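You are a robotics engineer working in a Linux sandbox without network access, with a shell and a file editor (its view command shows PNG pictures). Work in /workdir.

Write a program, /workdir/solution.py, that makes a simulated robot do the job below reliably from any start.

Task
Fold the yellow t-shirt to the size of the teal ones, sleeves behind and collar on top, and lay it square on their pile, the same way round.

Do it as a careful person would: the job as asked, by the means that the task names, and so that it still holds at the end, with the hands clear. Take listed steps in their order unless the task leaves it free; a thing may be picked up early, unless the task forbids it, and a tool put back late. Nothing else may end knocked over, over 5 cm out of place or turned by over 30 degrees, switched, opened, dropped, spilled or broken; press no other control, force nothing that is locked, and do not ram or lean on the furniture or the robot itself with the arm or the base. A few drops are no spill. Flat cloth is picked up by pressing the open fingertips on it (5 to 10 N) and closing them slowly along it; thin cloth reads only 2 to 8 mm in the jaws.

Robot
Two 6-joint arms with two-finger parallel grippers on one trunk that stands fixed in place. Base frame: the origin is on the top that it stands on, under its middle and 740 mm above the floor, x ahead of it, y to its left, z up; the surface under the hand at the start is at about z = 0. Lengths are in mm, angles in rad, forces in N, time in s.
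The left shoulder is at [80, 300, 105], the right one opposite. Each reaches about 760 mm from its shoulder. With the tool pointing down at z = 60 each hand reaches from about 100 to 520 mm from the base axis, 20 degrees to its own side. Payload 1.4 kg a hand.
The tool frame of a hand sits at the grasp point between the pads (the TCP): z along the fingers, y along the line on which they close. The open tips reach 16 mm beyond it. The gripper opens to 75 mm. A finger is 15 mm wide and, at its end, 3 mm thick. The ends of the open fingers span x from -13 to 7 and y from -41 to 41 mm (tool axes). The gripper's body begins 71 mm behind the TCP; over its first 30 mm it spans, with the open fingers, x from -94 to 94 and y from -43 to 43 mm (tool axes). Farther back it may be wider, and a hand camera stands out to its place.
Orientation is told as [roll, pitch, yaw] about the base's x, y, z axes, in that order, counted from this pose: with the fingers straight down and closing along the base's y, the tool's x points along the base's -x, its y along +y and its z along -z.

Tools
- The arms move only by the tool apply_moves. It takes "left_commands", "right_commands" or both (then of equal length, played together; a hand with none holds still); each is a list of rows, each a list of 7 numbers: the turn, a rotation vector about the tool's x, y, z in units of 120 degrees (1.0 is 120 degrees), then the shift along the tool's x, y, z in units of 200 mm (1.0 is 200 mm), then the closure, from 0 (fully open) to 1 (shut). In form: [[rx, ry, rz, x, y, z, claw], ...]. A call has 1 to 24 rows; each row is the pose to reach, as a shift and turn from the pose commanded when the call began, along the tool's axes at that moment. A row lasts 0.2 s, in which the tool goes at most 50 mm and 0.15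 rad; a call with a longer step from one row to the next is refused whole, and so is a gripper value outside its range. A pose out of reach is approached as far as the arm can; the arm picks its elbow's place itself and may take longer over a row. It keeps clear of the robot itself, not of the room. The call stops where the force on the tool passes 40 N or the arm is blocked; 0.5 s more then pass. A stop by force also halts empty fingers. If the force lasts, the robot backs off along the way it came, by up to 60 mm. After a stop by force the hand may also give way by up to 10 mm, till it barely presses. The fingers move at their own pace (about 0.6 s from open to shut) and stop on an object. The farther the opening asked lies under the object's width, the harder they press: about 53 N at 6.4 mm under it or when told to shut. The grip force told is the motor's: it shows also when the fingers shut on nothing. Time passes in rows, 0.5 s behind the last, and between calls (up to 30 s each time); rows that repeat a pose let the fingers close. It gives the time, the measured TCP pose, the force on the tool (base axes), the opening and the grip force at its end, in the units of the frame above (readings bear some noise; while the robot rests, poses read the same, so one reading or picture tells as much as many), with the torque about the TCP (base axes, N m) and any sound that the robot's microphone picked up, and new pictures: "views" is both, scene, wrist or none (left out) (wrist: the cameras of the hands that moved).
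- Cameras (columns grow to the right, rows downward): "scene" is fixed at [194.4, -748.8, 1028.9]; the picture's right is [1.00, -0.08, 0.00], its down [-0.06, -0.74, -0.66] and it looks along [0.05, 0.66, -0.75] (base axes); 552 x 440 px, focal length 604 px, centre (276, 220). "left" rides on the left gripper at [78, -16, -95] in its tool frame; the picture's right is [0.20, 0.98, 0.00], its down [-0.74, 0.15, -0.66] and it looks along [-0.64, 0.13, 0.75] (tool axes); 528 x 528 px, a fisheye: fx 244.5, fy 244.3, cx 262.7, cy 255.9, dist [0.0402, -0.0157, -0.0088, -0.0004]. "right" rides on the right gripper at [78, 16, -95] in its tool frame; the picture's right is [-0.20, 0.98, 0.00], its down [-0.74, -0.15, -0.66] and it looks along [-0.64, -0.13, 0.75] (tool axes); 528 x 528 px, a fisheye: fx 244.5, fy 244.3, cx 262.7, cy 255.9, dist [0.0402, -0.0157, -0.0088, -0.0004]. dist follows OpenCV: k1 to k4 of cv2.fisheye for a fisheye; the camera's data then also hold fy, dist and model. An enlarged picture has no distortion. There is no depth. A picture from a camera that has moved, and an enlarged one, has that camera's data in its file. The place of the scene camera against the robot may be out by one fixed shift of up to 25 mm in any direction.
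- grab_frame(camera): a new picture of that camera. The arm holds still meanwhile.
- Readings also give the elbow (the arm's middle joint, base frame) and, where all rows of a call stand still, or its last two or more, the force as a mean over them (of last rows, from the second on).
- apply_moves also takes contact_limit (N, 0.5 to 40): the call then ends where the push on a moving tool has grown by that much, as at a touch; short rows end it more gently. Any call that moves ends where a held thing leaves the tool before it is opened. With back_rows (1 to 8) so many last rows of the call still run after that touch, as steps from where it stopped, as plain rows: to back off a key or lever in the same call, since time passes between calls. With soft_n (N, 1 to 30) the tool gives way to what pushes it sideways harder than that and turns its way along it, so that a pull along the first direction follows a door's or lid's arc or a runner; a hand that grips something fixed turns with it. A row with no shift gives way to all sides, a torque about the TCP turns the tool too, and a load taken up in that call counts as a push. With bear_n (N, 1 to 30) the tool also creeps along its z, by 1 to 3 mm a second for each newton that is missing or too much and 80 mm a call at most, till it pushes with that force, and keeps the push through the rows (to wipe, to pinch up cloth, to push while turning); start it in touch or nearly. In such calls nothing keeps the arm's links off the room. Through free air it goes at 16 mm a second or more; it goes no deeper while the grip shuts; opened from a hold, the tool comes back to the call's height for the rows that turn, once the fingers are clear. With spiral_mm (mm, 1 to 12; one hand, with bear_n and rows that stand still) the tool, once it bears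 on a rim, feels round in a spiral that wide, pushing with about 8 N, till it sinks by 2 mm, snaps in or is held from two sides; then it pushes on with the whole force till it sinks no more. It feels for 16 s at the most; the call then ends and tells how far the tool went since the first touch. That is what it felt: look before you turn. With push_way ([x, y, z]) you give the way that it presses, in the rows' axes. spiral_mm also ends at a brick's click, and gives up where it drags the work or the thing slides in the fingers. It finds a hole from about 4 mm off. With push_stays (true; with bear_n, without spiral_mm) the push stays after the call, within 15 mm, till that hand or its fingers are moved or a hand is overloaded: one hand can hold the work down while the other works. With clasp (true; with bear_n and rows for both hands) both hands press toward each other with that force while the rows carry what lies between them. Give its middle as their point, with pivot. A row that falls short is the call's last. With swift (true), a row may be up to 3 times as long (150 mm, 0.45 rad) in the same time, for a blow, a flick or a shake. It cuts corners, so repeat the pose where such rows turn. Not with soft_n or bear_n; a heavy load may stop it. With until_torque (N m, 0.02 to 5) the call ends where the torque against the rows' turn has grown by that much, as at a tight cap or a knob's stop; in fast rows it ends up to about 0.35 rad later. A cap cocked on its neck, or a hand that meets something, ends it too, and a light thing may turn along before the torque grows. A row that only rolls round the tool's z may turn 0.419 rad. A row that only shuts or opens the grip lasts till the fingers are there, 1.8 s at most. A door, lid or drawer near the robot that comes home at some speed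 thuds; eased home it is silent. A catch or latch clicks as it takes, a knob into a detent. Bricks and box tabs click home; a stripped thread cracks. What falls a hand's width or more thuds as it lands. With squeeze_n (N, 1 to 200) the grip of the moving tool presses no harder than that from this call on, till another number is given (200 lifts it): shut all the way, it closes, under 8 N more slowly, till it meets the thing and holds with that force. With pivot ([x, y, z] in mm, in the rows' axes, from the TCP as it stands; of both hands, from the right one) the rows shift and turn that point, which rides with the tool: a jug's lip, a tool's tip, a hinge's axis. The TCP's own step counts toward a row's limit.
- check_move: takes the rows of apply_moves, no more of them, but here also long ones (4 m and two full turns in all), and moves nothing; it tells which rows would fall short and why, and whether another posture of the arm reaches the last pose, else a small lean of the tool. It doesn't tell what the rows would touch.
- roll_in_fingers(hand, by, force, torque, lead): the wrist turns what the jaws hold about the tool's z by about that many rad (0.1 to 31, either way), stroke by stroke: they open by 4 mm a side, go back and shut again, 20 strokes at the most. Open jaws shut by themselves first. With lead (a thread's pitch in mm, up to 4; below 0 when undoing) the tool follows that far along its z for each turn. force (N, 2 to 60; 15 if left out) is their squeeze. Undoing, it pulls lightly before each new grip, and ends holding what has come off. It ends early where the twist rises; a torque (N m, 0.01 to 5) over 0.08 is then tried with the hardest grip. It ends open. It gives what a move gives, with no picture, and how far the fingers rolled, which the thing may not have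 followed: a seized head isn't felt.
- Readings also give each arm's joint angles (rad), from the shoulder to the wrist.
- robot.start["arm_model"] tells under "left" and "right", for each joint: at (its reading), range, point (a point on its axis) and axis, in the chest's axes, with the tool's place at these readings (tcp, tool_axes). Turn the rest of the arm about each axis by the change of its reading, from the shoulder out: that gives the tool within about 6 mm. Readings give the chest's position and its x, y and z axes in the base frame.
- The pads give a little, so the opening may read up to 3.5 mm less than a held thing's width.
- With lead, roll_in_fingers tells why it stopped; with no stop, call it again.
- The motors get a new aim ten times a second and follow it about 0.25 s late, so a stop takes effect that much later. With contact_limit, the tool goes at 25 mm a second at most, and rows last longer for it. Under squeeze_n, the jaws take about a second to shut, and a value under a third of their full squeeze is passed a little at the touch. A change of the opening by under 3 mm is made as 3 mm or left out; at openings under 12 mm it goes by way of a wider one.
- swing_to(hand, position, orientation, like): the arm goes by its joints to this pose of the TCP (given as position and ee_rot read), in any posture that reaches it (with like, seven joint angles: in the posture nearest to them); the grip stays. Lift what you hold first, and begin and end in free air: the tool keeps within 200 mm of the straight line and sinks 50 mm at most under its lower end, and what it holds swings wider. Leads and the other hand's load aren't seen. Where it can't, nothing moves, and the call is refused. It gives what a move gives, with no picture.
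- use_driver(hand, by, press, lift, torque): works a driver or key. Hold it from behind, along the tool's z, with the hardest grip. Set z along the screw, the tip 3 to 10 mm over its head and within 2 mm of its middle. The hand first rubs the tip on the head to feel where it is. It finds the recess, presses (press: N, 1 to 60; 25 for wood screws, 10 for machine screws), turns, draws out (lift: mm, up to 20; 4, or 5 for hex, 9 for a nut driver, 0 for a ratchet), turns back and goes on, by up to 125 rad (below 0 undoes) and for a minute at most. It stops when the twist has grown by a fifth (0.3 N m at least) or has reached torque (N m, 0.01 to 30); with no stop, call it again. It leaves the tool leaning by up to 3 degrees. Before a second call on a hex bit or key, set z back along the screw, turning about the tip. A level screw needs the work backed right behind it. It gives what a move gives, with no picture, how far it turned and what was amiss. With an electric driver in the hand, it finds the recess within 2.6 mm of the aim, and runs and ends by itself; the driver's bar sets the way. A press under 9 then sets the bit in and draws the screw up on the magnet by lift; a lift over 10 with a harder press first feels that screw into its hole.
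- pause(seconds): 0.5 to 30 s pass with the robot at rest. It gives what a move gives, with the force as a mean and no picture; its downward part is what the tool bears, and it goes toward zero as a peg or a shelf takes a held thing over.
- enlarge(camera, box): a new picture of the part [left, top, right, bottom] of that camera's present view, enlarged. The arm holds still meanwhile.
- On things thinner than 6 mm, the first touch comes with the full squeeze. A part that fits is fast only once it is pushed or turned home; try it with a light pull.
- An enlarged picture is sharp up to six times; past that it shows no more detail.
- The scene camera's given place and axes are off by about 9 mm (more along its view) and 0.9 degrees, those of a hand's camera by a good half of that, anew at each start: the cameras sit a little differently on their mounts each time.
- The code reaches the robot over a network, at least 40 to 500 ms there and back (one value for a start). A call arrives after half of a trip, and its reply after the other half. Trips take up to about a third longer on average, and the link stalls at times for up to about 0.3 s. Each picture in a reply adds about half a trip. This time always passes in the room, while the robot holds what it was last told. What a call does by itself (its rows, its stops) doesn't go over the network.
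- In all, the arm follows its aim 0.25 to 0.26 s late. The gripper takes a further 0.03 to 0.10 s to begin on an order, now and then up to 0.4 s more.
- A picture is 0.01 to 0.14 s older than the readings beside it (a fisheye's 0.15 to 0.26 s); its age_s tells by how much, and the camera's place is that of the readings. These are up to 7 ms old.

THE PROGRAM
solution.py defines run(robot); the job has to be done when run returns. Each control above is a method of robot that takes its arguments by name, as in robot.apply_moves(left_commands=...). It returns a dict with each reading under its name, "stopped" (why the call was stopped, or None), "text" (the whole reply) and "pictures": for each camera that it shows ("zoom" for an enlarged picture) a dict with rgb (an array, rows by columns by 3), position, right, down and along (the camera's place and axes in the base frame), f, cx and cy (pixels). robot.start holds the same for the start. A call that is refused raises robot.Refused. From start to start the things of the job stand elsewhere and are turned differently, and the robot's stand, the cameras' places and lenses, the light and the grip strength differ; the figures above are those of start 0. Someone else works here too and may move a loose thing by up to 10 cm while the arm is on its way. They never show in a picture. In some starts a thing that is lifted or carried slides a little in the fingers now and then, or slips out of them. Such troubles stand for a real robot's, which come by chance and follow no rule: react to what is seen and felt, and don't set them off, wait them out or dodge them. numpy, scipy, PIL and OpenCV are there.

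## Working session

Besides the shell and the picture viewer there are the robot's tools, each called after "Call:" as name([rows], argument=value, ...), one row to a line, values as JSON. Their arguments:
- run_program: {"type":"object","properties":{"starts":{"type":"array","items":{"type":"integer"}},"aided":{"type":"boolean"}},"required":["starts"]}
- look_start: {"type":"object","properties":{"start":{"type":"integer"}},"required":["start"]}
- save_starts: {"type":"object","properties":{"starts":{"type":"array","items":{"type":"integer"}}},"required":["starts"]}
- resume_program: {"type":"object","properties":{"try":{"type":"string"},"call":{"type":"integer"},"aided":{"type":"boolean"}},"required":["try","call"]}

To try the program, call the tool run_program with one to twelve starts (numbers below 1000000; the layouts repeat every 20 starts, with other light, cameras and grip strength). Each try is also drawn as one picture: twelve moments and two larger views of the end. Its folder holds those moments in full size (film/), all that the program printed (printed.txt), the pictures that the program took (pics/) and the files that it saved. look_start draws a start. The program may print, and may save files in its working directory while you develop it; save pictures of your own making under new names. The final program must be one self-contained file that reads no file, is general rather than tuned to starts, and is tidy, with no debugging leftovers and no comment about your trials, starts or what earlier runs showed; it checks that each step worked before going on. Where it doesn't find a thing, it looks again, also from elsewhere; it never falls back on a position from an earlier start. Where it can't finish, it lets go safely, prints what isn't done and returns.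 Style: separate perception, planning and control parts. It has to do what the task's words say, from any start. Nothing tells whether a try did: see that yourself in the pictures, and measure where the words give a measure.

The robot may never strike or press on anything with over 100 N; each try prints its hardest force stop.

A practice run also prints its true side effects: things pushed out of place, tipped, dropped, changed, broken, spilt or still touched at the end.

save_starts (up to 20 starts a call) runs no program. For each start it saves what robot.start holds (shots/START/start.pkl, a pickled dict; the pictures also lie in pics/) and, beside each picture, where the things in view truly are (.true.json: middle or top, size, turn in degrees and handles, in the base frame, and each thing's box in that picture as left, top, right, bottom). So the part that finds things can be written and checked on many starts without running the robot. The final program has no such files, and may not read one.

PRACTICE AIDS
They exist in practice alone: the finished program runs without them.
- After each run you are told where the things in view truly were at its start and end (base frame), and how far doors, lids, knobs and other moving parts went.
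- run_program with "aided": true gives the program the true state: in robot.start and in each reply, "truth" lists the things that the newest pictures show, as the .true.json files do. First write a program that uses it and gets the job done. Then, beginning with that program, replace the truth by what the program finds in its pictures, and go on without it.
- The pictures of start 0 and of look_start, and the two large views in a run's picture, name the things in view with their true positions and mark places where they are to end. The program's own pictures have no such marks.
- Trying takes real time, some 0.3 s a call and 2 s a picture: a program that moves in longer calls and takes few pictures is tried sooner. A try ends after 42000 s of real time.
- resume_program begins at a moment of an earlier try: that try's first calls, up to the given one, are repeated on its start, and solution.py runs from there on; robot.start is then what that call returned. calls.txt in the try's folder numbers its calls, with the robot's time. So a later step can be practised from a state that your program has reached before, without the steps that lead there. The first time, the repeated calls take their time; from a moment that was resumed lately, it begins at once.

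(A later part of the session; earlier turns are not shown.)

Call:
run_program(starts=[0,1,2,3,4,5,6,7,8,9], aided=true)

```text
start 0: the program ran to its end; ended at 231 s after 329 calls; force stops 0; side effects: none; picture: runs/012_start0/film.png
truly, at the start (base frame, mm): yellow t-shirt middle [279.0, 207.0, 32.0], its own corners (two of the hem, then the upper outer ends) [[275.0, 286.0, 1.0], [283.0, 214.0, 1.0], [181.0, 158.0, 1.0], [356.0, 262.0, 1.0]], the middle of its top edge [257.0, 123.0, 5.0], 20% lying open; folded teal t-shirt middle [308.0, -191.0, 40.0], turned 91.0 degrees; folded teal t-shirt middle [298.0, -195.0, 19.0], turned 89.0 degrees; white board middle [303.0, -195.0, 5.0], turned 90.0 degrees
truly, at the end (base frame, mm): yellow t-shirt middle [279.0, 207.0, 32.0], its own corners (two of the hem, then the upper outer ends) [[275.0, 286.0, 1.0], [283.0, 214.0, 1.0], [181.0, 158.0, 1.0], [356.0, 262.0, 1.0]], the middle of its top edge [257.0, 123.0, 5.0], 20% lying open; folded teal t-shirt middle [308.0, -191.0, 40.0], turned 91.0 degrees; folded teal t-shirt middle [298.0, -195.0, 19.0], turned 89.0 degrees; white board middle [303.0, -195.0, 5.0], turned 90.0 degrees; blue napkin middle [108.0, -668.0, 25.0], its own corners [[150.0, -676.0, 1.0], [112.0, -778.0, 1.0], [158.0, -687.0, 49.0], [43.0, -544.0, 3.0]], 21% lying open
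320

start 1: the program ran to its end; ended at 128 s after 322 calls; force stops 0; side effects: none; picture: runs/012_start1/film.png
truly, at the start (base frame, mm): yellow t-shirt middle [261.0, 213.0, 32.0], its own corners (two of the hem, then the upper outer ends) [[265.0, 134.0, 1.0], [257.0, 206.0, 1.0], [359.0, 262.0, 1.0], [184.0, 158.0, 1.0]], the middle of its top edge [283.0, 297.0, 5.0], 20% lying open; folded teal t-shirt middle [346.0, -173.0, 40.0], turned 95.0 degrees; folded teal t-shirt middle [334.0, -181.0, 19.0], turned 93.0 degrees; white board middle [341.0, -178.0, 5.0], turned 94.0 degrees
truly, at the end (base frame, mm): yellow t-shirt middle [261.0, 213.0, 32.0], its own corners (two of the hem, then the upper outer ends) [[265.0, 134.0, 1.0], [257.0, 206.0, 1.0], [359.0, 262.0, 1.0], [184.0, 158.0, 1.0]], the middle of its top edge [283.0, 297.0, 5.0], 20% lying open; folded teal t-shirt middle [346.0, -173.0, 40.0], turned 95.0 degrees; blue napkin middle [108.0, -668.0, 25.0], its own corners [[150.0, -676.0, 1.0], [112.0, -778.0, 1.0], [158.0, -687.0, 49.0], [43.0, -544.0, 3.0]], 21% lying open; folded teal t-shirt middle [334.0, -181.0, 19.0], turned 93.0 degrees; white board middle [341.0, -178.0, 5.0], turned 94.0 degrees
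313

start 2: the program ran to its end; ended at 159 s after 311 calls; force stops 0; side effects: none; picture: runs/012_start2/film.png
truly, at the start (base frame, mm): yellow t-shirt middle [279.0, 207.0, 32.0], its own corners (two of the hem, then the upper outer ends) [[275.0, 286.0, 1.0], [283.0, 214.0, 1.0], [181.0, 158.0, 1.0], [356.0, 262.0, 1.0]], the middle of its top edge [257.0, 123.0, 5.0], 20% lying open; folded teal t-shirt middle [336.0, -184.0, 40.0], turned 87.0 degrees; folded teal t-shirt middle [326.0, -184.0, 19.0], turned 85.0 degrees; white board middle [331.0, -188.0, 5.0], turned 86.0 degrees
truly, at the end (base frame, mm): yellow t-shirt middle [279.0, 207.0, 32.0], its own corners (two of the hem, then the upper outer ends) [[275.0, 286.0, 1.0], [283.0, 214.0, 1.0], [181.0, 158.0, 1.0], [356.0, 262.0, 1.0]], the middle of its top edge [257.0, 123.0, 5.0], 20% lying open; folded teal t-shirt middle [336.0, -184.0, 40.0], turned 87.0 degrees; blue napkin middle [108.0, -668.0, 25.0], its own corners [[150.0, -676.0, 1.0], [112.0, -778.0, 1.0], [158.0, -687.0, 49.0], [43.0, -544.0, 3.0]], 21% lying open; white board middle [331.0, -188.0, 5.0], turned 86.0 degrees
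302

start 3: the program ran to its end; ended at 176 s after 358 calls; force stops 0; side effects: none; picture: runs/012_start3/film.png
truly, at the start (base frame, mm): yellow t-shirt middle [261.0, 213.0, 32.0], its own corners (two of the hem, then the upper outer ends) [[265.0, 134.0, 1.0], [257.0, 206.0, 1.0], [359.0, 262.0, 1.0], [184.0, 158.0, 1.0]], the middle of its top edge [283.0, 297.0, 5.0], 20% lying open; folded teal t-shirt middle [308.0, -176.0, 40.0], turned 92.0 degrees; folded teal t-shirt middle [298.0, -181.0, 19.0], turned 90.0 degrees; white board middle [303.0, -181.0, 5.0], turned 91.0 degrees
truly, at the end (base frame, mm): yellow t-shirt middle [261.0, 213.0, 32.0], its own corners (two of the hem, then the upper outer ends) [[265.0, 134.0, 1.0], [257.0, 206.0, 1.0], [359.0, 262.0, 1.0], [184.0, 158.0, 1.0]], the middle of its top edge [283.0, 297.0, 5.0], 20% lying open; folded teal t-shirt middle [308.0, -176.0, 40.0], turned 92.0 degrees; folded teal t-shirt middle [298.0, -181.0, 19.0], turned 90.0 degrees; blue napkin middle [108.0, -668.0, 25.0], its own corners [[150.0, -676.0, 1.0], [112.0, -778.0, 1.0], [158.0, -687.0, 49.0], [43.0, -544.0, 3.0]], 21% lying open; white board middle [303.0, -181.0, 5.0], turned 91.0 degrees
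349

start 4: the program ran to its end; ended at 122 s after 304 calls; force stops 0; side effects: none; picture: runs/012_start4/film.png
truly, at the start (base frame, mm): yellow t-shirt middle [261.0, 213.0, 32.0], its own corners (two of the hem, then the upper outer ends) [[265.0, 134.0, 1.0], [257.0, 206.0, 1.0], [359.0, 262.0, 1.0], [184.0, 158.0, 1.0]], the middle of its top edge [283.0, 297.0, 5.0], 20% lying open; folded teal t-shirt middle [335.0, -178.0, 40.0], turned 83.0 degrees; folded teal t-shirt middle [325.0, -174.0, 19.0], turned 81.0 degrees; white board middle [329.0, -182.0, 5.0], turned 82.0 degrees
truly, at the end (base frame, mm): yellow t-shirt middle [261.0, 213.0, 32.0], its own corners (two of the hem, then the upper outer ends) [[265.0, 134.0, 1.0], [257.0, 206.0, 1.0], [359.0, 262.0, 1.0], [184.0, 158.0, 1.0]], the middle of its top edge [283.0, 297.0, 5.0], 20% lying open; folded teal t-shirt middle [335.0, -178.0, 40.0], turned 83.0 degrees; blue napkin middle [108.0, -668.0, 25.0], its own corners [[150.0, -676.0, 1.0], [112.0, -778.0, 1.0], [158.0, -687.0, 49.0], [43.0, -544.0, 3.0]], 21% lying open; folded teal t-shirt middle [325.0, -174.0, 19.0], turned 81.0 degrees; white board middle [329.0, -182.0, 5.0], turned 82.0 degrees
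295

start 5: the program ran to its end; ended at 225 s after 284 calls; force stops 0; side effects: none; picture: runs/012_start5/film.png
truly, at the start (base frame, mm): yellow t-shirt middle [279.0, 207.0, 32.0], its own corners (two of the hem, then the upper outer ends) [[275.0, 286.0, 1.0], [283.0, 214.0, 1.0], [181.0, 158.0, 1.0], [356.0, 262.0, 1.0]], the middle of its top edge [257.0, 123.0, 5.0], 20% lying open; folded teal t-shirt middle [334.0, -180.0, 40.0], turned 103.0 degrees; folded teal t-shirt middle [324.0, -192.0, 19.0], turned 101.0 degrees; white board middle [330.0, -185.0, 5.0], turned 102.0 degrees
truly, at the end (base frame, mm): yellow t-shirt middle [279.0, 207.0, 32.0], its own corners (two of the hem, then the upper outer ends) [[275.0, 286.0, 1.0], [283.0, 214.0, 1.0], [181.0, 158.0, 1.0], [356.0, 262.0, 1.0]], the middle of its top edge [257.0, 123.0, 5.0], 20% lying open; folded teal t-shirt middle [334.0, -180.0, 40.0], turned 103.0 degrees; folded teal t-shirt middle [324.0, -192.0, 19.0], turned 101.0 degrees; blue napkin middle [108.0, -668.0, 25.0], its own corners [[150.0, -676.0, 1.0], [112.0, -778.0, 1.0], [158.0, -687.0, 49.0], [43.0, -544.0, 3.0]], 21% lying open; white board middle [330.0, -185.0, 5.0], turned 102.0 degrees
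275

start 6: the program ran to its end; ended at 112 s after 305 calls; force stops 0; side effects: none; picture: runs/012_start6/film.png
truly, at the start (base frame, mm): yellow t-shirt middle [279.0, 207.0, 32.0], its own corners (two of the hem, then the upper outer ends) [[275.0, 286.0, 1.0], [283.0, 214.0, 1.0], [181.0, 158.0, 1.0], [356.0, 262.0, 1.0]], the middle of its top edge [257.0, 123.0, 5.0], 20% lying open; folded teal t-shirt middle [310.0, -184.0, 40.0], turned 89.0 degrees; folded teal t-shirt middle [300.0, -186.0, 19.0], turned 87.0 degrees; white board middle [305.0, -189.0, 5.0], turned 88.0 degrees
truly, at the end (base frame, mm): yellow t-shirt middle [279.0, 207.0, 32.0], its own corners (two of the hem, then the upper outer ends) [[275.0, 286.0, 1.0], [283.0, 214.0, 1.0], [181.0, 158.0, 1.0], [356.0, 262.0, 1.0]], the middle of its top edge [257.0, 123.0, 5.0], 20% lying open; folded teal t-shirt middle [310.0, -184.0, 40.0], turned 89.0 degrees; blue napkin middle [108.0, -668.0, 25.0], its own corners [[150.0, -676.0, 1.0], [112.0, -778.0, 1.0], [158.0, -687.0, 49.0], [43.0, -544.0, 3.0]], 21% lying open; folded teal t-shirt middle [300.0, -186.0, 19.0], turned 87.0 degrees; white board middle [305.0, -189.0, 5.0], turned 88.0 degrees
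296

start 7: the program ran to its end; ended at 81 s after 355 calls; force stops 0; side effects: none; picture: runs/012_start7/film.png
truly, at the start (base frame, mm): yellow t-shirt middle [279.0, 207.0, 32.0], its own corners (two of the hem, then the upper outer ends) [[275.0, 286.0, 1.0], [283.0, 214.0, 1.0], [181.0, 158.0, 1.0], [356.0, 262.0, 1.0]], the middle of its top edge [257.0, 123.0, 5.0], 20% lying open; folded teal t-shirt middle [318.0, -194.0, 40.0], turned 86.0 degrees; folded teal t-shirt middle [308.0, -193.0, 19.0], turned 83.0 degrees; white board middle [312.0, -198.0, 5.0], turned 85.0 degrees
truly, at the end (base frame, mm): yellow t-shirt middle [279.0, 207.0, 32.0], its own corners (two of the hem, then the upper outer ends) [[275.0, 286.0, 1.0], [283.0, 214.0, 1.0], [181.0, 158.0, 1.0], [356.0, 262.0, 1.0]], the middle of its top edge [257.0, 123.0, 5.0], 20% lying open; folded teal t-shirt middle [318.0, -194.0, 40.0], turned 86.0 degrees; white board middle [312.0, -198.0, 5.0], turned 85.0 degrees; blue napkin middle [108.0, -668.0, 25.0], its own corners [[150.0, -676.0, 1.0], [112.0, -778.0, 1.0], [158.0, -687.0, 49.0], [43.0, -544.0, 3.0]], 21% lying open
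346

start 8: the program ran to its end; ended at 124 s after 359 calls; force stops 0; side effects: none; picture: runs/012_start8/film.png
truly, at the start (base frame, mm): yellow t-shirt middle [279.0, 207.0, 32.0], its own corners (two of the hem, then the upper outer ends) [[275.0, 286.0, 1.0], [283.0, 214.0, 1.0], [181.0, 158.0, 1.0], [356.0, 262.0, 1.0]], the middle of its top edge [257.0, 123.0, 5.0], 20% lying open; folded teal t-shirt middle [313.0, -188.0, 40.0], turned 86.0 degrees; folded teal t-shirt middle [303.0, -187.0, 19.0], turned 84.0 degrees; white board middle [308.0, -192.0, 5.0], turned 85.0 degrees
truly, at the end (base frame, mm): yellow t-shirt middle [279.0, 207.0, 32.0], its own corners (two of the hem, then the upper outer ends) [[275.0, 286.0, 1.0], [283.0, 214.0, 1.0], [181.0, 158.0, 1.0], [356.0, 262.0, 1.0]], the middle of its top edge [257.0, 123.0, 5.0], 20% lying open; folded teal t-shirt middle [313.0, -188.0, 40.0], turned 86.0 degrees; blue napkin middle [108.0, -668.0, 25.0], its own corners [[150.0, -676.0, 1.0], [112.0, -778.0, 1.0], [158.0, -687.0, 49.0], [43.0, -544.0, 3.0]], 21% lying open; folded teal t-shirt middle [303.0, -187.0, 19.0], turned 84.0 degrees; white board middle [308.0, -192.0, 5.0], turned 85.0 degrees
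350

start 9: the program ran to its end; ended at 116 s after 293 calls; force stops 0; side effects: none; picture: runs/012_start9/film.png
truly, at the start (base frame, mm): yellow t-shirt middle [279.0, 207.0, 32.0], its own corners (two of the hem, then the upper outer ends) [[275.0, 286.0, 1.0], [283.0, 214.0, 1.0], [181.0, 158.0, 1.0], [356.0, 262.0, 1.0]], the middle of its top edge [257.0, 123.0, 5.0], 20% lying open; folded teal t-shirt middle [319.0, -181.0, 40.0], turned 83.0 degrees; folded teal t-shirt middle [309.0, -177.0, 19.0], turned 80.0 degrees; white board middle [314.0, -185.0, 5.0], turned 82.0 degrees
truly, at the end (base frame, mm): yellow t-shirt middle [279.0, 207.0, 32.0], its own corners (two of the hem, then the upper outer ends) [[275.0, 286.0, 1.0], [283.0, 214.0, 1.0], [181.0, 158.0, 1.0], [356.0, 262.0, 1.0]], the middle of its top edge [257.0, 123.0, 5.0], 20% lying open; folded teal t-shirt middle [319.0, -181.0, 40.0], turned 83.0 degrees; folded teal t-shirt middle [309.0, -177.0, 19.0], turned 80.0 degrees; blue napkin middle [108.0, -668.0, 25.0], its own corners [[150.0, -676.0, 1.0], [112.0, -778.0, 1.0], [158.0, -687.0, 49.0], [43.0, -544.0, 3.0]], 21% lying open; white board middle [314.0, -185.0, 5.0], turned 82.0 degrees
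284
```

```bash
cd /workdir/dev; cat t_col.py
```

```text
from rv import *
import re,collections
st=pickle.load(open('../shots/0/start.pkl','rb')); K={h:Kinematics(st['arm_model'][h],np.array(st['chest position'])) for h in HANDS}
D=[d for n in (0,2,5,8,9,10,1,3) for d in pickle.load(open(f'../runs/007_start{n}/probe.pkl','rb'))]
def frames(h,q):
    A=K[h]; s,e,k,w,t,R=A.chain(q); turn=about(2,-A.side*q[0]); m=np.diag([1,A.side,1])
    fore=turn@about(1,q[1]+q[2]); fr=turn@about(1,q[1]+q[2]+q[3]-math.pi)
    return [(s,turn@about(1,q[1])@m),(e,fore@m),(k,fr@m),(t,R@m)]
ev=[]; why=collections.Counter(); body=[]
for d in D:
    mv=LEFT if d['still']==RIGHT else RIGHT
    m=re.search(r'\(row (\d+): (.*?); short by ([\d.]+)',d['text']); 
    r=int(m.group(1))-1 if m else 24; w=m.group(2) if m else 'ok'; why[d['body'],w]+=1
    if d['body']: body.append((mv,d['qq'],r,w)); continue
    if 'other arm' in w and r>0: ev.append((frames(d['still'],d['read']),frames(mv,(d['qq'][r]+d['qq'][r-1])/2),0,{d['still']:d['read'],mv:d['qq'][r]},d['open']))
    elif r>0: ev.append((frames(d['still'],d['read']),frames(mv,d['qq'][r-1]),1,{d['still']:d['read'],mv:d['qq'][r-1]},d['open']))
if __name__=='__main__':
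    print(why); c=np.array([clearance(K,e[3]) for e in ev]); free=np.array([e[2] for e in ev])
    print(np.percentile(c[free==0],[0,1,5,25,50,75,95,99,100]),np.percentile(c[free==1],[0,50,100]))
    A=K[LEFT]; print(A.upper,A.fore,A.fore_bend,A.neck,A.hand,A.limits,A.side)
```

```bash
cd /workdir; wc -l src/*.py; cat dev/mk.sh; cat src/e_motion.py
```

```text
  227 src/a_geom.py
  259 src/b_calib.py
  249 src/c_percept.py
  241 src/e_motion.py
  161 src/f_plan.py
  133 src/g_control.py
  137 src/h_skills.py
   95 src/i_job.py
 1502 total
#!/bin/sh
cd /workdir; python3 dev/build.py solution.py a_geom.py b_calib.py c_percept.py e_motion.py f_plan.py g_control.py h_skills.py i_job.py "$@"
# --------------------------------------------------------------------------------------
# Planning: arm paths
# --------------------------------------------------------------------------------------

ROLL_LIMIT = 1.95
HOVER = 45.0
PINCH_FORCE = 8.0
WRIST_LENGTH = 170.0
SAFE_GAP = 28.0
GUARD_GAP = 20.0  # the like for the arms as they are read, which is what the robot's own guard goes by
EITHER_WAY = (0.0, 0.3, -0.3, 0.6, -0.6)
TOWARD_CORNERS = (0.0, -0.25, 0.3, 0.6, 0.9)

# An arm's hull as rods: link (upper arm, forearm, wrist, tool), both ends in that link's axes, radius.
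HULL = np.array([[0, -5, 0, -5, -5, 0, 260, 50], [1, -75, 45, 5, -60, 0, 250, 50],
                 [2, 20, -5, 0, 75, 0, -55, 30], [2, 75, 5, -80, -10, 5, -60, 30],
                 [3, -35, -25, -140, -95, 0, -110, 6], [3, -100, 25, -60, 85, -35, -110, 5],
                 [3, 95, -5, -105, 55, -10, -160, 4], [3, -10, 10, 20, -60, -5, -100, 5],
                 [3, -90, -45, -65, -15, 55, -65, 7], [3, -15, -50, -70, 0, -20, 16, 5],
                 [3, 5, 40, -60, -5, 30, 16, 4]])
BALLS = np.linspace(HULL[:, 1:4], HULL[:, 4:7], 5, axis=1).reshape(-1, 3)
BALL_LINKS, BALL_RADII = np.repeat(HULL[:, 0], 5), np.repeat(HULL[:, 7], 5)
BALL_BODY = (BALL_LINKS == 2) | (BALL_LINKS == 3) & (BALLS[:, 2] < -50)


def hull(arm, q):
    """Centres of the balls that cover an arm in this posture."""
    shoulder, elbow, knuckle, _, tcp, tool = arm.chain(q)
    turn = about(2, -arm.side * q[0])
    pitches = np.cumsum(q[1:4]) - (0, 0, math.pi)
    axes = np.array([turn @ about(1, pitch) for pitch in pitches] + [tool]) * (1, arm.side, 1)
    return np.array([shoulder, elbow, knuckle, tcp])[BALL_LINKS] + np.einsum("nij,nj->ni", axes[BALL_LINKS], BALLS)


def gap_between(left, right):
    """The least gap between two arms' hulls, over any number of moments."""
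    squares = (left ** 2).sum(-1)[..., None] + (right ** 2).sum(-1)[..., None, :] - 2 * left @ right.swapaxes(-1, -2)
    return (np.sqrt(np.maximum(squares, 0)) - BALL_RADII[:, None] - BALL_RADII).min()


def gap_to_trunk(arm, balls):
    """The least gap of the wrist and hand to the trunk's pole and to the arm's own shoulder."""
    outer, radii = balls[..., BALL_LINKS > 1, :], BALL_RADII[BALL_LINKS > 1]
    pole = np.linalg.norm(outer[..., :2], axis=-1) - 35
    shoulder = np.hypot(np.linalg.norm(outer[..., :2] - arm.base, axis=-1), np.maximum(outer[..., 2] - 200, 0)) - 40
    return (np.minimum(pole, shoulder) - radii).min()


def gap_to_pile(pile, balls):
    """The least gap of the wrist and hand, fingers aside, to the pile."""
    offsets = balls[..., BALL_BODY, :2] - pile.at(pile.length / 2)
    beside = np.abs(offsets @ np.c_[pile.axis, across(pile.axis)]) - (pile.length / 2 + 10, pile.width / 2 + 10)
    outside = np.maximum(np.concatenate([beside, balls[..., BALL_BODY, 2:] - PILE_TOP], -1), 0)
    return (np.linalg.norm(outside, axis=-1) - BALL_RADII[BALL_BODY]).min()


def sweep(arm, points, yaws, leans):
    """Joint path through dense points. The tool keeps the given leans, but for what reach demands on top.

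    Also returns the path's cost."""
    radial = unit(points[:, :2] - arm.base)
    extra = 0.06 * np.arange(-12, 37)
    cost = 100 * arm.reach(points[:, None], attitude(yaws[:, None], leans[:, None] + extra[:, None] * radial[:, None]))[1]
    cost += 0.04 * np.abs(extra) * (1 + 20 * (points[:, 2:] < points[-1, 2] + 15))
    change = 10 * (extra[:, None] - extra) ** 2
    total, back = 1e6 * np.abs(extra), []
    for row in cost[1:]:
        options = total + change
        back.append(options.argmin(1))
        total = options.min(1) + row
    chosen = [total.argmin()]
    for step in reversed(back):
        chosen.append(step[chosen[-1]])
    smooth = np.convolve(np.pad(extra[chosen[::-1]], 1, "edge"), np.ones(3) / 3, "valid")
    path, strain = arm.reach(points, attitude(yaws, leans + smooth[:, None] * radial))
    return path, 0.02 * total.min() + 100 * max(strain.max() - 0.03, 0)


def raised(arm, q, rise):
    """The posture with the fingertips so much higher."""
    yaw, lean = yaw_and_lean(arm.forward(q)[1])
    return sweep(arm, arm.tip(q) + np.linspace(0, rise, 6)[:, None] * UP, np.full(6, yaw), np.tile(lean, (6, 1)))[0][-1]


def crowding(gap, safe):
    return max(safe - gap, 0) ** 2 / 100


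@dataclass
class Bar:
    """The line between the two hands' fingertips, as a station on their way."""
    middle: np.ndarray
    z: float
    heading: float  # from the right hand to the left
    span: float
    pace: float = 0.8  # on the way here
    rest: int = 0  # rows to wait here
    tilts: tuple = (0.0, 0.0)  # how far each hand's fingers point to the bar's right

    @classmethod
    def between(cls, points, z, **more):
        line = points[LEFT] - points[RIGHT]
        return cls((points[LEFT] + points[RIGHT]) / 2, z, heading(line), float(np.linalg.norm(line)), **more)

    def end(self, hand):
        return np.asarray(self.middle) + direction(self.heading) * self.span / (2 if hand == LEFT else -2)


@dataclass(eq=False)
class Hold:
    """One way for a hand to pinch the cloth and carry it."""
    high: np.ndarray  # the posture from which it comes down
    hover: np.ndarray
    give: np.ndarray  # the joints' deflection when it presses on the cloth
    path: np.ndarray
    cost: float
    hulls: np.ndarray  # along the way, as the arm is
    read_hulls: np.ndarray  # and as it is read


class Course:
    """Joint paths for both hands from a pinch at the first station through all the others.

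    The jaws close across the bar, or turned from that by as small a swerve as reach and the other arm allow."""

    def __init__(self, kinematics, stations, pile, swerves):
        self.kinematics, self.stations, self.pile = kinematics, stations, pile
        table = np.array([[*s.middle, s.z, s.heading, s.span, *s.tilts] for s in stations])
        table[:, 3] = np.unwrap(table[:, 3])
        lengths = np.linalg.norm(np.diff(table, axis=0) * (1, 1, 1, 200, 0.5, 70, 70), axis=1)
        counts = np.ceil(lengths / 18 + 1e-6).astype(int)
        self.marks = np.r_[0, np.cumsum(counts)]
        self.table = np.array([np.interp(np.arange(self.marks[-1] + 1), self.marks, column) for column in table.T]).T
        self.options = {hand: list(self._holds(hand, choice)) for hand, choice in zip(HANDS, swerves)}
        self._choose()

    def _choose(self):
        self.cost = math.inf
        for left, right in sorted(itertools.product(*self.options.values()), key=lambda pair: pair[0].cost + pair[1].cost):
            cost = left.cost + right.cost
            if cost >= self.cost:
                break
            cost += max(crowding(gap_between(left.hulls, right.hulls), SAFE_GAP + 10),
                        crowding(gap_between(left.read_hulls, right.read_hulls), GUARD_GAP + 10))
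            if cost < self.cost:
                self.cost, self.holds = cost, {LEFT: left, RIGHT: right}
        if self.cost > 12:
            raise OutOfReach("the hands cannot take the cloth that way")
        self.paths = {hand: hold.path for hand, hold in self.holds.items()}

    def rule_out(self, hands):
        """Chooses anew, without the ways in which these hands were to pinch."""
        for hand in hands:
            self.options[hand] = [hold for hold in self.options[hand] if hold.hover is not self.holds[hand].hover]
        self._choose()

    def _holds(self, hand, swerves):
        arm, table = self.kinematics[hand], self.table
        along = direction(table[:, 3]).T
        inward, tilts = along * (-1 if hand == LEFT else 1), -across(along) * table[:, 5 + HANDS.index(hand), None]
        points = np.c_[table[:, :2] - inward * table[:, 4:5] / 2, table[:, 2]]
        settled = np.clip(np.arange(len(points)) / 8, 0, 1)[:, None]
        aloft = np.interp(np.arange(len(points)), (self.marks[1], len(points) / 2), (0, 1))
        for flip, swerve, spread in itertools.product((0, math.pi), swerves, (0.0, 0.3, 0.6)):
            yaw = table[0, 3] + flip + (swerve if hand == LEFT else -swerve)
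            leans = np.linspace(-0.75, 0.75, 31)[:, None] * direction(yaw)
            axes = attitude(yaw, leans + tilts[0])
            hovers, strain = arm.reach(points[0] + HOVER * UP, axes)
            touches, more_strain = arm.reach(points[0], axes)
            k = np.argmin(100 * (strain + more_strain) + np.linalg.norm(leans - spread * inward[0], axis=1))
            if strain[k] + more_strain[k] > 0.02:
                continue
            hover, give = hovers[k], arm.give(touches[k], -PINCH_FORCE * UP)
            high = raised(arm, hover, 2 * HOVER)
            wished = (1 - settled) * leans[k] + settled * spread * inward + tilts
            azimuth = arm.azimuth(points[:, :2] - 0.5 * WRIST_LENGTH * wished)
            roll = wrap(yaw - azimuth[0]) + table[:, 3] - table[0, 3] - (azimuth - azimuth[0])
            limit = ROLL_LIMIT + (1 - settled[:, 0]) * max(abs(roll[0]) - ROLL_LIMIT, 0)
            for twist in (0.0, 0.5, -0.5):
                held = np.clip(roll + twist * aloft, -limit, limit)
                path, cost = sweep(arm, points, azimuth + held, wished)
                cost += 2 * swerve ** 2 + 1.5 * (leans[k] ** 2).sum() + 0.3 * spread + 2 * (roll - held)[-1] ** 2
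                if cost < 12:
                    postures = [high, hover, *path[::3], path[-1]]
                    hulls = np.array([hull(arm, q) for q in postures])
                    read = np.array([hull(arm.nominal, arm.aim_for(q)) for q in (path[0] + give, *postures)])
                    cost += max(crowding(gap_to_trunk(arm, hulls), SAFE_GAP), crowding(gap_to_trunk(arm, read), GUARD_GAP))
                    cost += crowding(gap_to_pile(self.pile, hulls), SAFE_GAP)
                    yield Hold(high, hover, give, path, cost, hulls, read)

    def sketch(self, count):
        """So many postures for each hand that stand for the whole course: hovering, pressing and carrying."""
        fill = np.linspace(0, self.marks[-1], count - 1 - len(self.marks)).round().astype(int)
        places = np.union1d(self.marks, fill)[1:]
        return {hand: [hold.hover, hold.path[0] + hold.give, *hold.path[places]] for hand, hold in self.holds.items()}

    def leg(self, k):
        """The paths from station k - 1 to station k."""
        return {hand: path[self.marks[k - 1] + 1:self.marks[k] + 1] for hand, path in self.paths.items()}

    def way_to(self, k, postures):
        """The paths, forward or back, from the place nearest to these postures to station k."""
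        here = np.argmin(sum(np.abs(self.paths[hand] - postures[hand]).sum(1) for hand in HANDS))
        places = np.linspace(here, self.marks[k], abs(here - self.marks[k]) + 1).round().astype(int)
        return {hand: path[places] for hand, path in self.paths.items()}

    def narrow(self, span):
        """Keeps the hands from parting by more than this span."""
        shifts = np.c_[direction(self.table[:, 3]).T, np.zeros(len(self.table))] * np.maximum(self.table[:, 4:5] - span, 0)
        for hand, arm in self.kinematics.items():
            places, axes = map(np.array, zip(*map(arm.forward, self.paths[hand])))
            self.paths[hand] = arm.inverse(places + shifts * (-0.5 if hand == LEFT else 0.5), axes)


def free_way(kinematics, starts, goals, park):
    """Postures to pass, along straight lines in joint space, so that the arms keep clear and the hands stay high."""
    def margin(way):
        hulls, lowest = {}, math.inf
        for hand, arm in kinematics.items():
            stops = [posture[hand] for posture in (starts, *way)]
            path = np.vstack([np.linspace(a, b, 12) for a, b in zip(stops, stops[1:])])
            hulls[hand] = np.array([hull(arm, q) for q in path])
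            heights = hulls[hand][:, BALL_LINKS == 3, 2].min(1)
            lowest = min(lowest, heights.min() - min(heights[0], heights[-1], 90) + SAFE_GAP + 10,
                         gap_to_trunk(arm, hulls[hand]) + 10)
        return min(lowest, gap_between(hulls[LEFT], hulls[RIGHT]))

    ways = [[goals]]
    for first, second in (HANDS, HANDS[::-1]):
        ways.append([{first: goals[first], second: starts[second]}, goals])
    for first, second in (HANDS, HANDS[::-1]):
        aside = {first: starts[first], second: park}
        ways.append([aside, {first: goals[first], second: park}, goals])
    margins = []
    for way in ways:
        margins.append(margin(way))
        if margins[-1] > SAFE_GAP - 5:
            break
    return ways[int(np.argmax(margins))]
```

```bash
cd /workdir; cat src/f_plan.py
```

```text
# --------------------------------------------------------------------------------------
# Planning: the moves of the fold, as stations of the bar between the hands
# --------------------------------------------------------------------------------------

SPREAD, TURN, FLATTEN, HALVE, STACK = "spread", "turn", "flatten", "halve", "stack"
TOUCH, SKIM = 2.0, 7.0  # heights of the fingertips when pinching and when letting go
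SLANT = 1.24  # the bar's heading where the flat shirt fits between the arms' feet, the pile and the table's edge
STACK_OPENING, STACK_ROWS, STACK_INSETS, STACK_RAKE = 60.0, 6, (8.0, 17.0), 0.07
STACK_TILT, STACK_DRAG, STACK_STROKE, STACK_SLACK, FOLD_AT = 0.3, 50.0, 45.0, 4.0, 216.0


@dataclass
class Move:
    """Pinching the shirt with both hands at the first station, and laying it down at the last but one.

    The way to the last station is a stroke with opened fingers, which smooths the pinched pleats."""
    kind: str
    stations: list
    axis: np.ndarray  # the way to the collar afterwards
    swerves: tuple = (EITHER_WAY, EITHER_WAY)
    opening: float = 36.0
    closing_rows: int = 4


def lifted(grip):
    return [grip, replace(grip, z=grip.z + 28, pace=0.5)]


def put_down(last, onward, stroke):
    return [replace(last, rest=1), replace(last, middle=last.middle + stroke * onward, pace=0.3)]


def draw_out(span, edge):
    """Hangs the shirt by its upper part, then draws it over the table's front edge, which leaves the hem there."""
    return [Bar((420, 170), 360, 1.5, min(span, 380), 1.0, 1), Bar((470, 170), 360, 1.5, span, 1.0, 2),
            Bar((edge + 20, 170), 330, 1.5, span, 1.0), Bar((edge + 20, 170), 210, 1.5, span, 1.0),
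            Bar((400, 180), 100, 1.5, span, 0.7), Bar((240, 195), 35, 1.47, span, 0.7),
            *put_down(Bar(np.array([175.0, 200.0]), 12, 1.45, span - 15, 0.7), direction(math.pi), 1.0)]


def spread(points, edge):
    """Spreads the shirt by two far corners; on a loose heap these are the cuffs."""
    grip = Bar.between(dict(zip(HANDS, points)), TOUCH)
    aloft = Bar(grip.middle + (40, 0), 200, 0.8 * grip.heading + 0.3, max(grip.span, 280), 1.0)
    return Move(SPREAD, [*lifted(grip), aloft, *draw_out(2 * SLEEVE_REACH + 21, edge)], direction(math.pi))


def unfold(top, axis, z, edge):
    """Spreads a badly folded shirt again by its shoulders, which are found from the print."""
    chest = top.print_middle(axis) + (PRINT_DROP - 55) * axis
    left, right = (min(top.shirt.exit(chest, s * across(axis)) - 18, 115.0) for s in (1, -1))
    grip = Bar(chest + (left - right) / 2 * across(axis), z, heading(across(axis)) % math.pi, max(left + right, 120.0))
    aloft = Bar((chest + (400, 140)) / 2, 330, grip.heading, grip.span, 0.8)
    return Move(SPREAD, [*lifted(grip), replace(grip, z=250.0), aloft, *draw_out(grip.span + 15, edge)], direction(math.pi))


def hem_grip(outline, hem, left_first, edge):
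    """Pinch points at the hem's corners; left_first gives the left hand the corner to the left of the axis."""
    points = {}
    for hand, side in zip(HANDS, (1, -1) if left_first else (-1, 1)):
        choices = [hem.at(16 + more / 2, side * (hem.width / 2 - 15 - more)) for more in range(0, 40, 2)]
        points[hand] = next((p for p in choices if outline.depth(p) > 9 and p[0] < edge - 15), choices[-1])
    grip = Bar.between(points, TOUCH)
    return replace(grip, heading=1.5 + wrap(grip.heading - 1.5))


def turn(grip):
    """Lays the hem down a quarter turn round, where the hands can take each other's corner."""
    span, high, last = grip.span, np.array([345.0, 235.0]), -0.15
    stations = [*lifted(grip), Bar((high + grip.middle) / 2, 230, grip.heading - 0.2, span, 1.0),
                Bar(high, 450, 0.65, span, 1.0, 2), Bar(high - 10, 290, 0.45, span, 1.0),
                Bar((335, 120), 120, 0.15, span, 0.8),
                *put_down(Bar(np.array([332.0, 25.0]), SKIM, last, span, 0.7), direction(last - math.pi / 2), 20.0)]
    return Move(TURN, stations, direction(last + math.pi / 2), (TOWARD_CORNERS, TOWARD_CORNERS))


def flatten(grip, edge):
    """Hangs the shirt by its hem and draws it over the table's front edge till it lies flat, collar away."""
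    span, axis = grip.span + 6, direction(SLANT - math.pi / 2)
    stations = [*lifted(grip), Bar((grip.middle + (400, 140)) / 2, 230, (grip.heading + 1.5) / 2, span, 1.0),
                Bar((440, 140), 470, 1.5, span, 1.0), Bar((edge + 35, 140), 440, 1.5, span, 1.0, 2),
                Bar((edge + 35, 140), 250, 1.5, span, 1.0), Bar((400, 165), 130, 1.38, span, 0.8),
                Bar((260, 210), 50, SLANT, span, 0.7),
                *put_down(Bar(np.array([166.0, 240.0]), SKIM, SLANT, grip.span, 0.6), -axis, 20.0)]
    return Move(FLATTEN, stations, axis, (TOWARD_CORNERS, TOWARD_CORNERS), closing_rows=6)


def halve(shirt, edge):
    """Lifts the shirt at the waist, so that the hem's half falls behind, and draws both halves flat, collar up."""
    side, axis = shirt.width / 2 - 8, direction(SLANT - math.pi / 2)
    grip = Bar.between({LEFT: shirt.at(FOLD_AT, side), RIGHT: shirt.at(FOLD_AT, -side)}, TOUCH)
    span = grip.span + 4
    stations = [*lifted(grip), replace(grip, middle=grip.middle + (50, 0), z=200, span=span),
                Bar((edge + 25, 150), 250, 1.45, span, 0.8, 2), Bar((edge + 25, 150), 130, 1.45, span, 0.7),
                Bar((400, 180), 60, 1.33, span, 0.7), Bar((300, 205), 30, SLANT, span, 0.6),
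                *put_down(Bar(np.array([230.0, 225.0]), SKIM + 2, SLANT, grip.span, 0.6), -axis, 30.0)]
    return Move(HALVE, stations, axis)


def stack(half, pile):
    """Hangs the halved shirt from its right side's fold line, so that this side and its sleeve fall behind.

    Then lays the left side on the pile going one way, and the middle over it coming back.
    The left hand holds the fold; the right one has a finger on each half, where the hem shows beside the shoulder."""
    width = pile.width + 7
    ends = STACK_INSETS[0], min(half.hem - 10, half.length - STACK_INSETS[1])
    grip = Bar.between({LEFT: half.at(ends[0], -width / 2), RIGHT: half.at(ends[1], -width / 2)}, TOUCH + 2)
    grip.heading, grip.tilts = grip.heading % (2 * math.pi), (0.0, STACK_RAKE)
    span, along = grip.span - STACK_SLACK, (pile.length - max(half.hem, half.length)) / 2 + np.mean(ends)
    hang, upright, far, near = width / 2 + SLEEVE_REACH + 2, width + 4, width / 2 + 10, 8.5 - width / 2

    def over(leftward, height, pace, rest=0, tilt=0.0):
        return Bar(pile.at(along, leftward), PILE_TOP + height, heading(-pile.axis), span, pace, rest, (tilt, tilt))

    stations = [*lifted(grip), Bar(grip.middle + (30, 20), 170, grip.heading - 0.2, span),
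                Bar((330, 110), hang + 10, 1.9, span, 1.0, 1), Bar((330, 40), hang + PILE_TOP, 0.8, span, 1.0),
                over(far - (hang - upright) - STACK_DRAG, hang, 0.8, 3), over(far, upright, 0.5, 1),
                over((far + near) / 2, upright / 2 + 5, 0.5, tilt=STACK_TILT / 2),
                *put_down(over(near, SKIM + 8, 0.5, tilt=STACK_TILT), -across(pile.axis), STACK_STROKE)]
    return Move(STACK, stations, pile.axis, ((0.0, 0.3, -0.3), (0.0, -0.2)), STACK_OPENING, STACK_ROWS)


def hem_moves(top, last, edge):
    """Yields the move that takes the shirt by its hem, if that shows."""
    expected = last and hem_of(top.shirt, last.axis)
    others = [hem for slack in (30.0, 50.0) for hem in hems_of(top.shirt, slack) if hem.foot[0] < edge - 8]
    if hem := expected or next(iter(others), None):
        face_up = (expected and last.kind == TURN) or top.print_share > 0.45
        grip, crossed = (hem_grip(top.shirt, hem, left_first, edge) for left_first in (face_up, not face_up))
        if abs(grip.heading - 1.5) < 2.1:
            yield flatten(grip, edge)
        if abs(crossed.heading - 1.5) < 2.1:
            yield turn(crossed)


def spread_moves(top, last, edge):
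    """Yields moves that take the shirt by two far corners, but not by the two that it has just been spread by."""
    outline = top.shirt
    ways = direction(np.linspace(0, 2 * math.pi, 8, endpoint=False)).T
    extremes = [(outline.points[np.argmax(outline.points @ way)], -way) for way in ways]
    released = [last.stations[-2].end(hand) for hand in HANDS] if last and last.kind == SPREAD else None
    for tips in outline.corners(), extremes:
        points = sorted((tip + 16 * inward for tip, inward in tips if tip[0] < edge - 10), key=lambda point: -point[1])
        for pair in sorted(itertools.combinations(points, 2), key=lambda pair: -math.dist(*pair))[:5]:
            if released is None or max(map(math.dist, pair, released)) > 90:
                yield spread(pair, edge)


def moves_for(top, last, pile, edge):
    """Yields the moves that fit what is seen after the last move, those that get furthest first."""
    kind = last and last.kind
    if kind == FLATTEN and (flat := flat_of(top, last.axis)):
        yield halve(flat, edge)
    if kind == HALVE and (half := half_of(top, last.axis)):
        yield stack(half, pile)
    if kind in (HALVE, STACK):
        if top.print_share > 0.4:
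            yield unfold(top, last.axis, PILE_TOP + 9 if kind == STACK else TOUCH + 2, edge)
    elif top.shirt.area > (0.75 if kind == FLATTEN else 0.4) * SHIRT_AREA:
        yield from hem_moves(top, last, edge)
    yield from spread_moves(top, last, edge)
```

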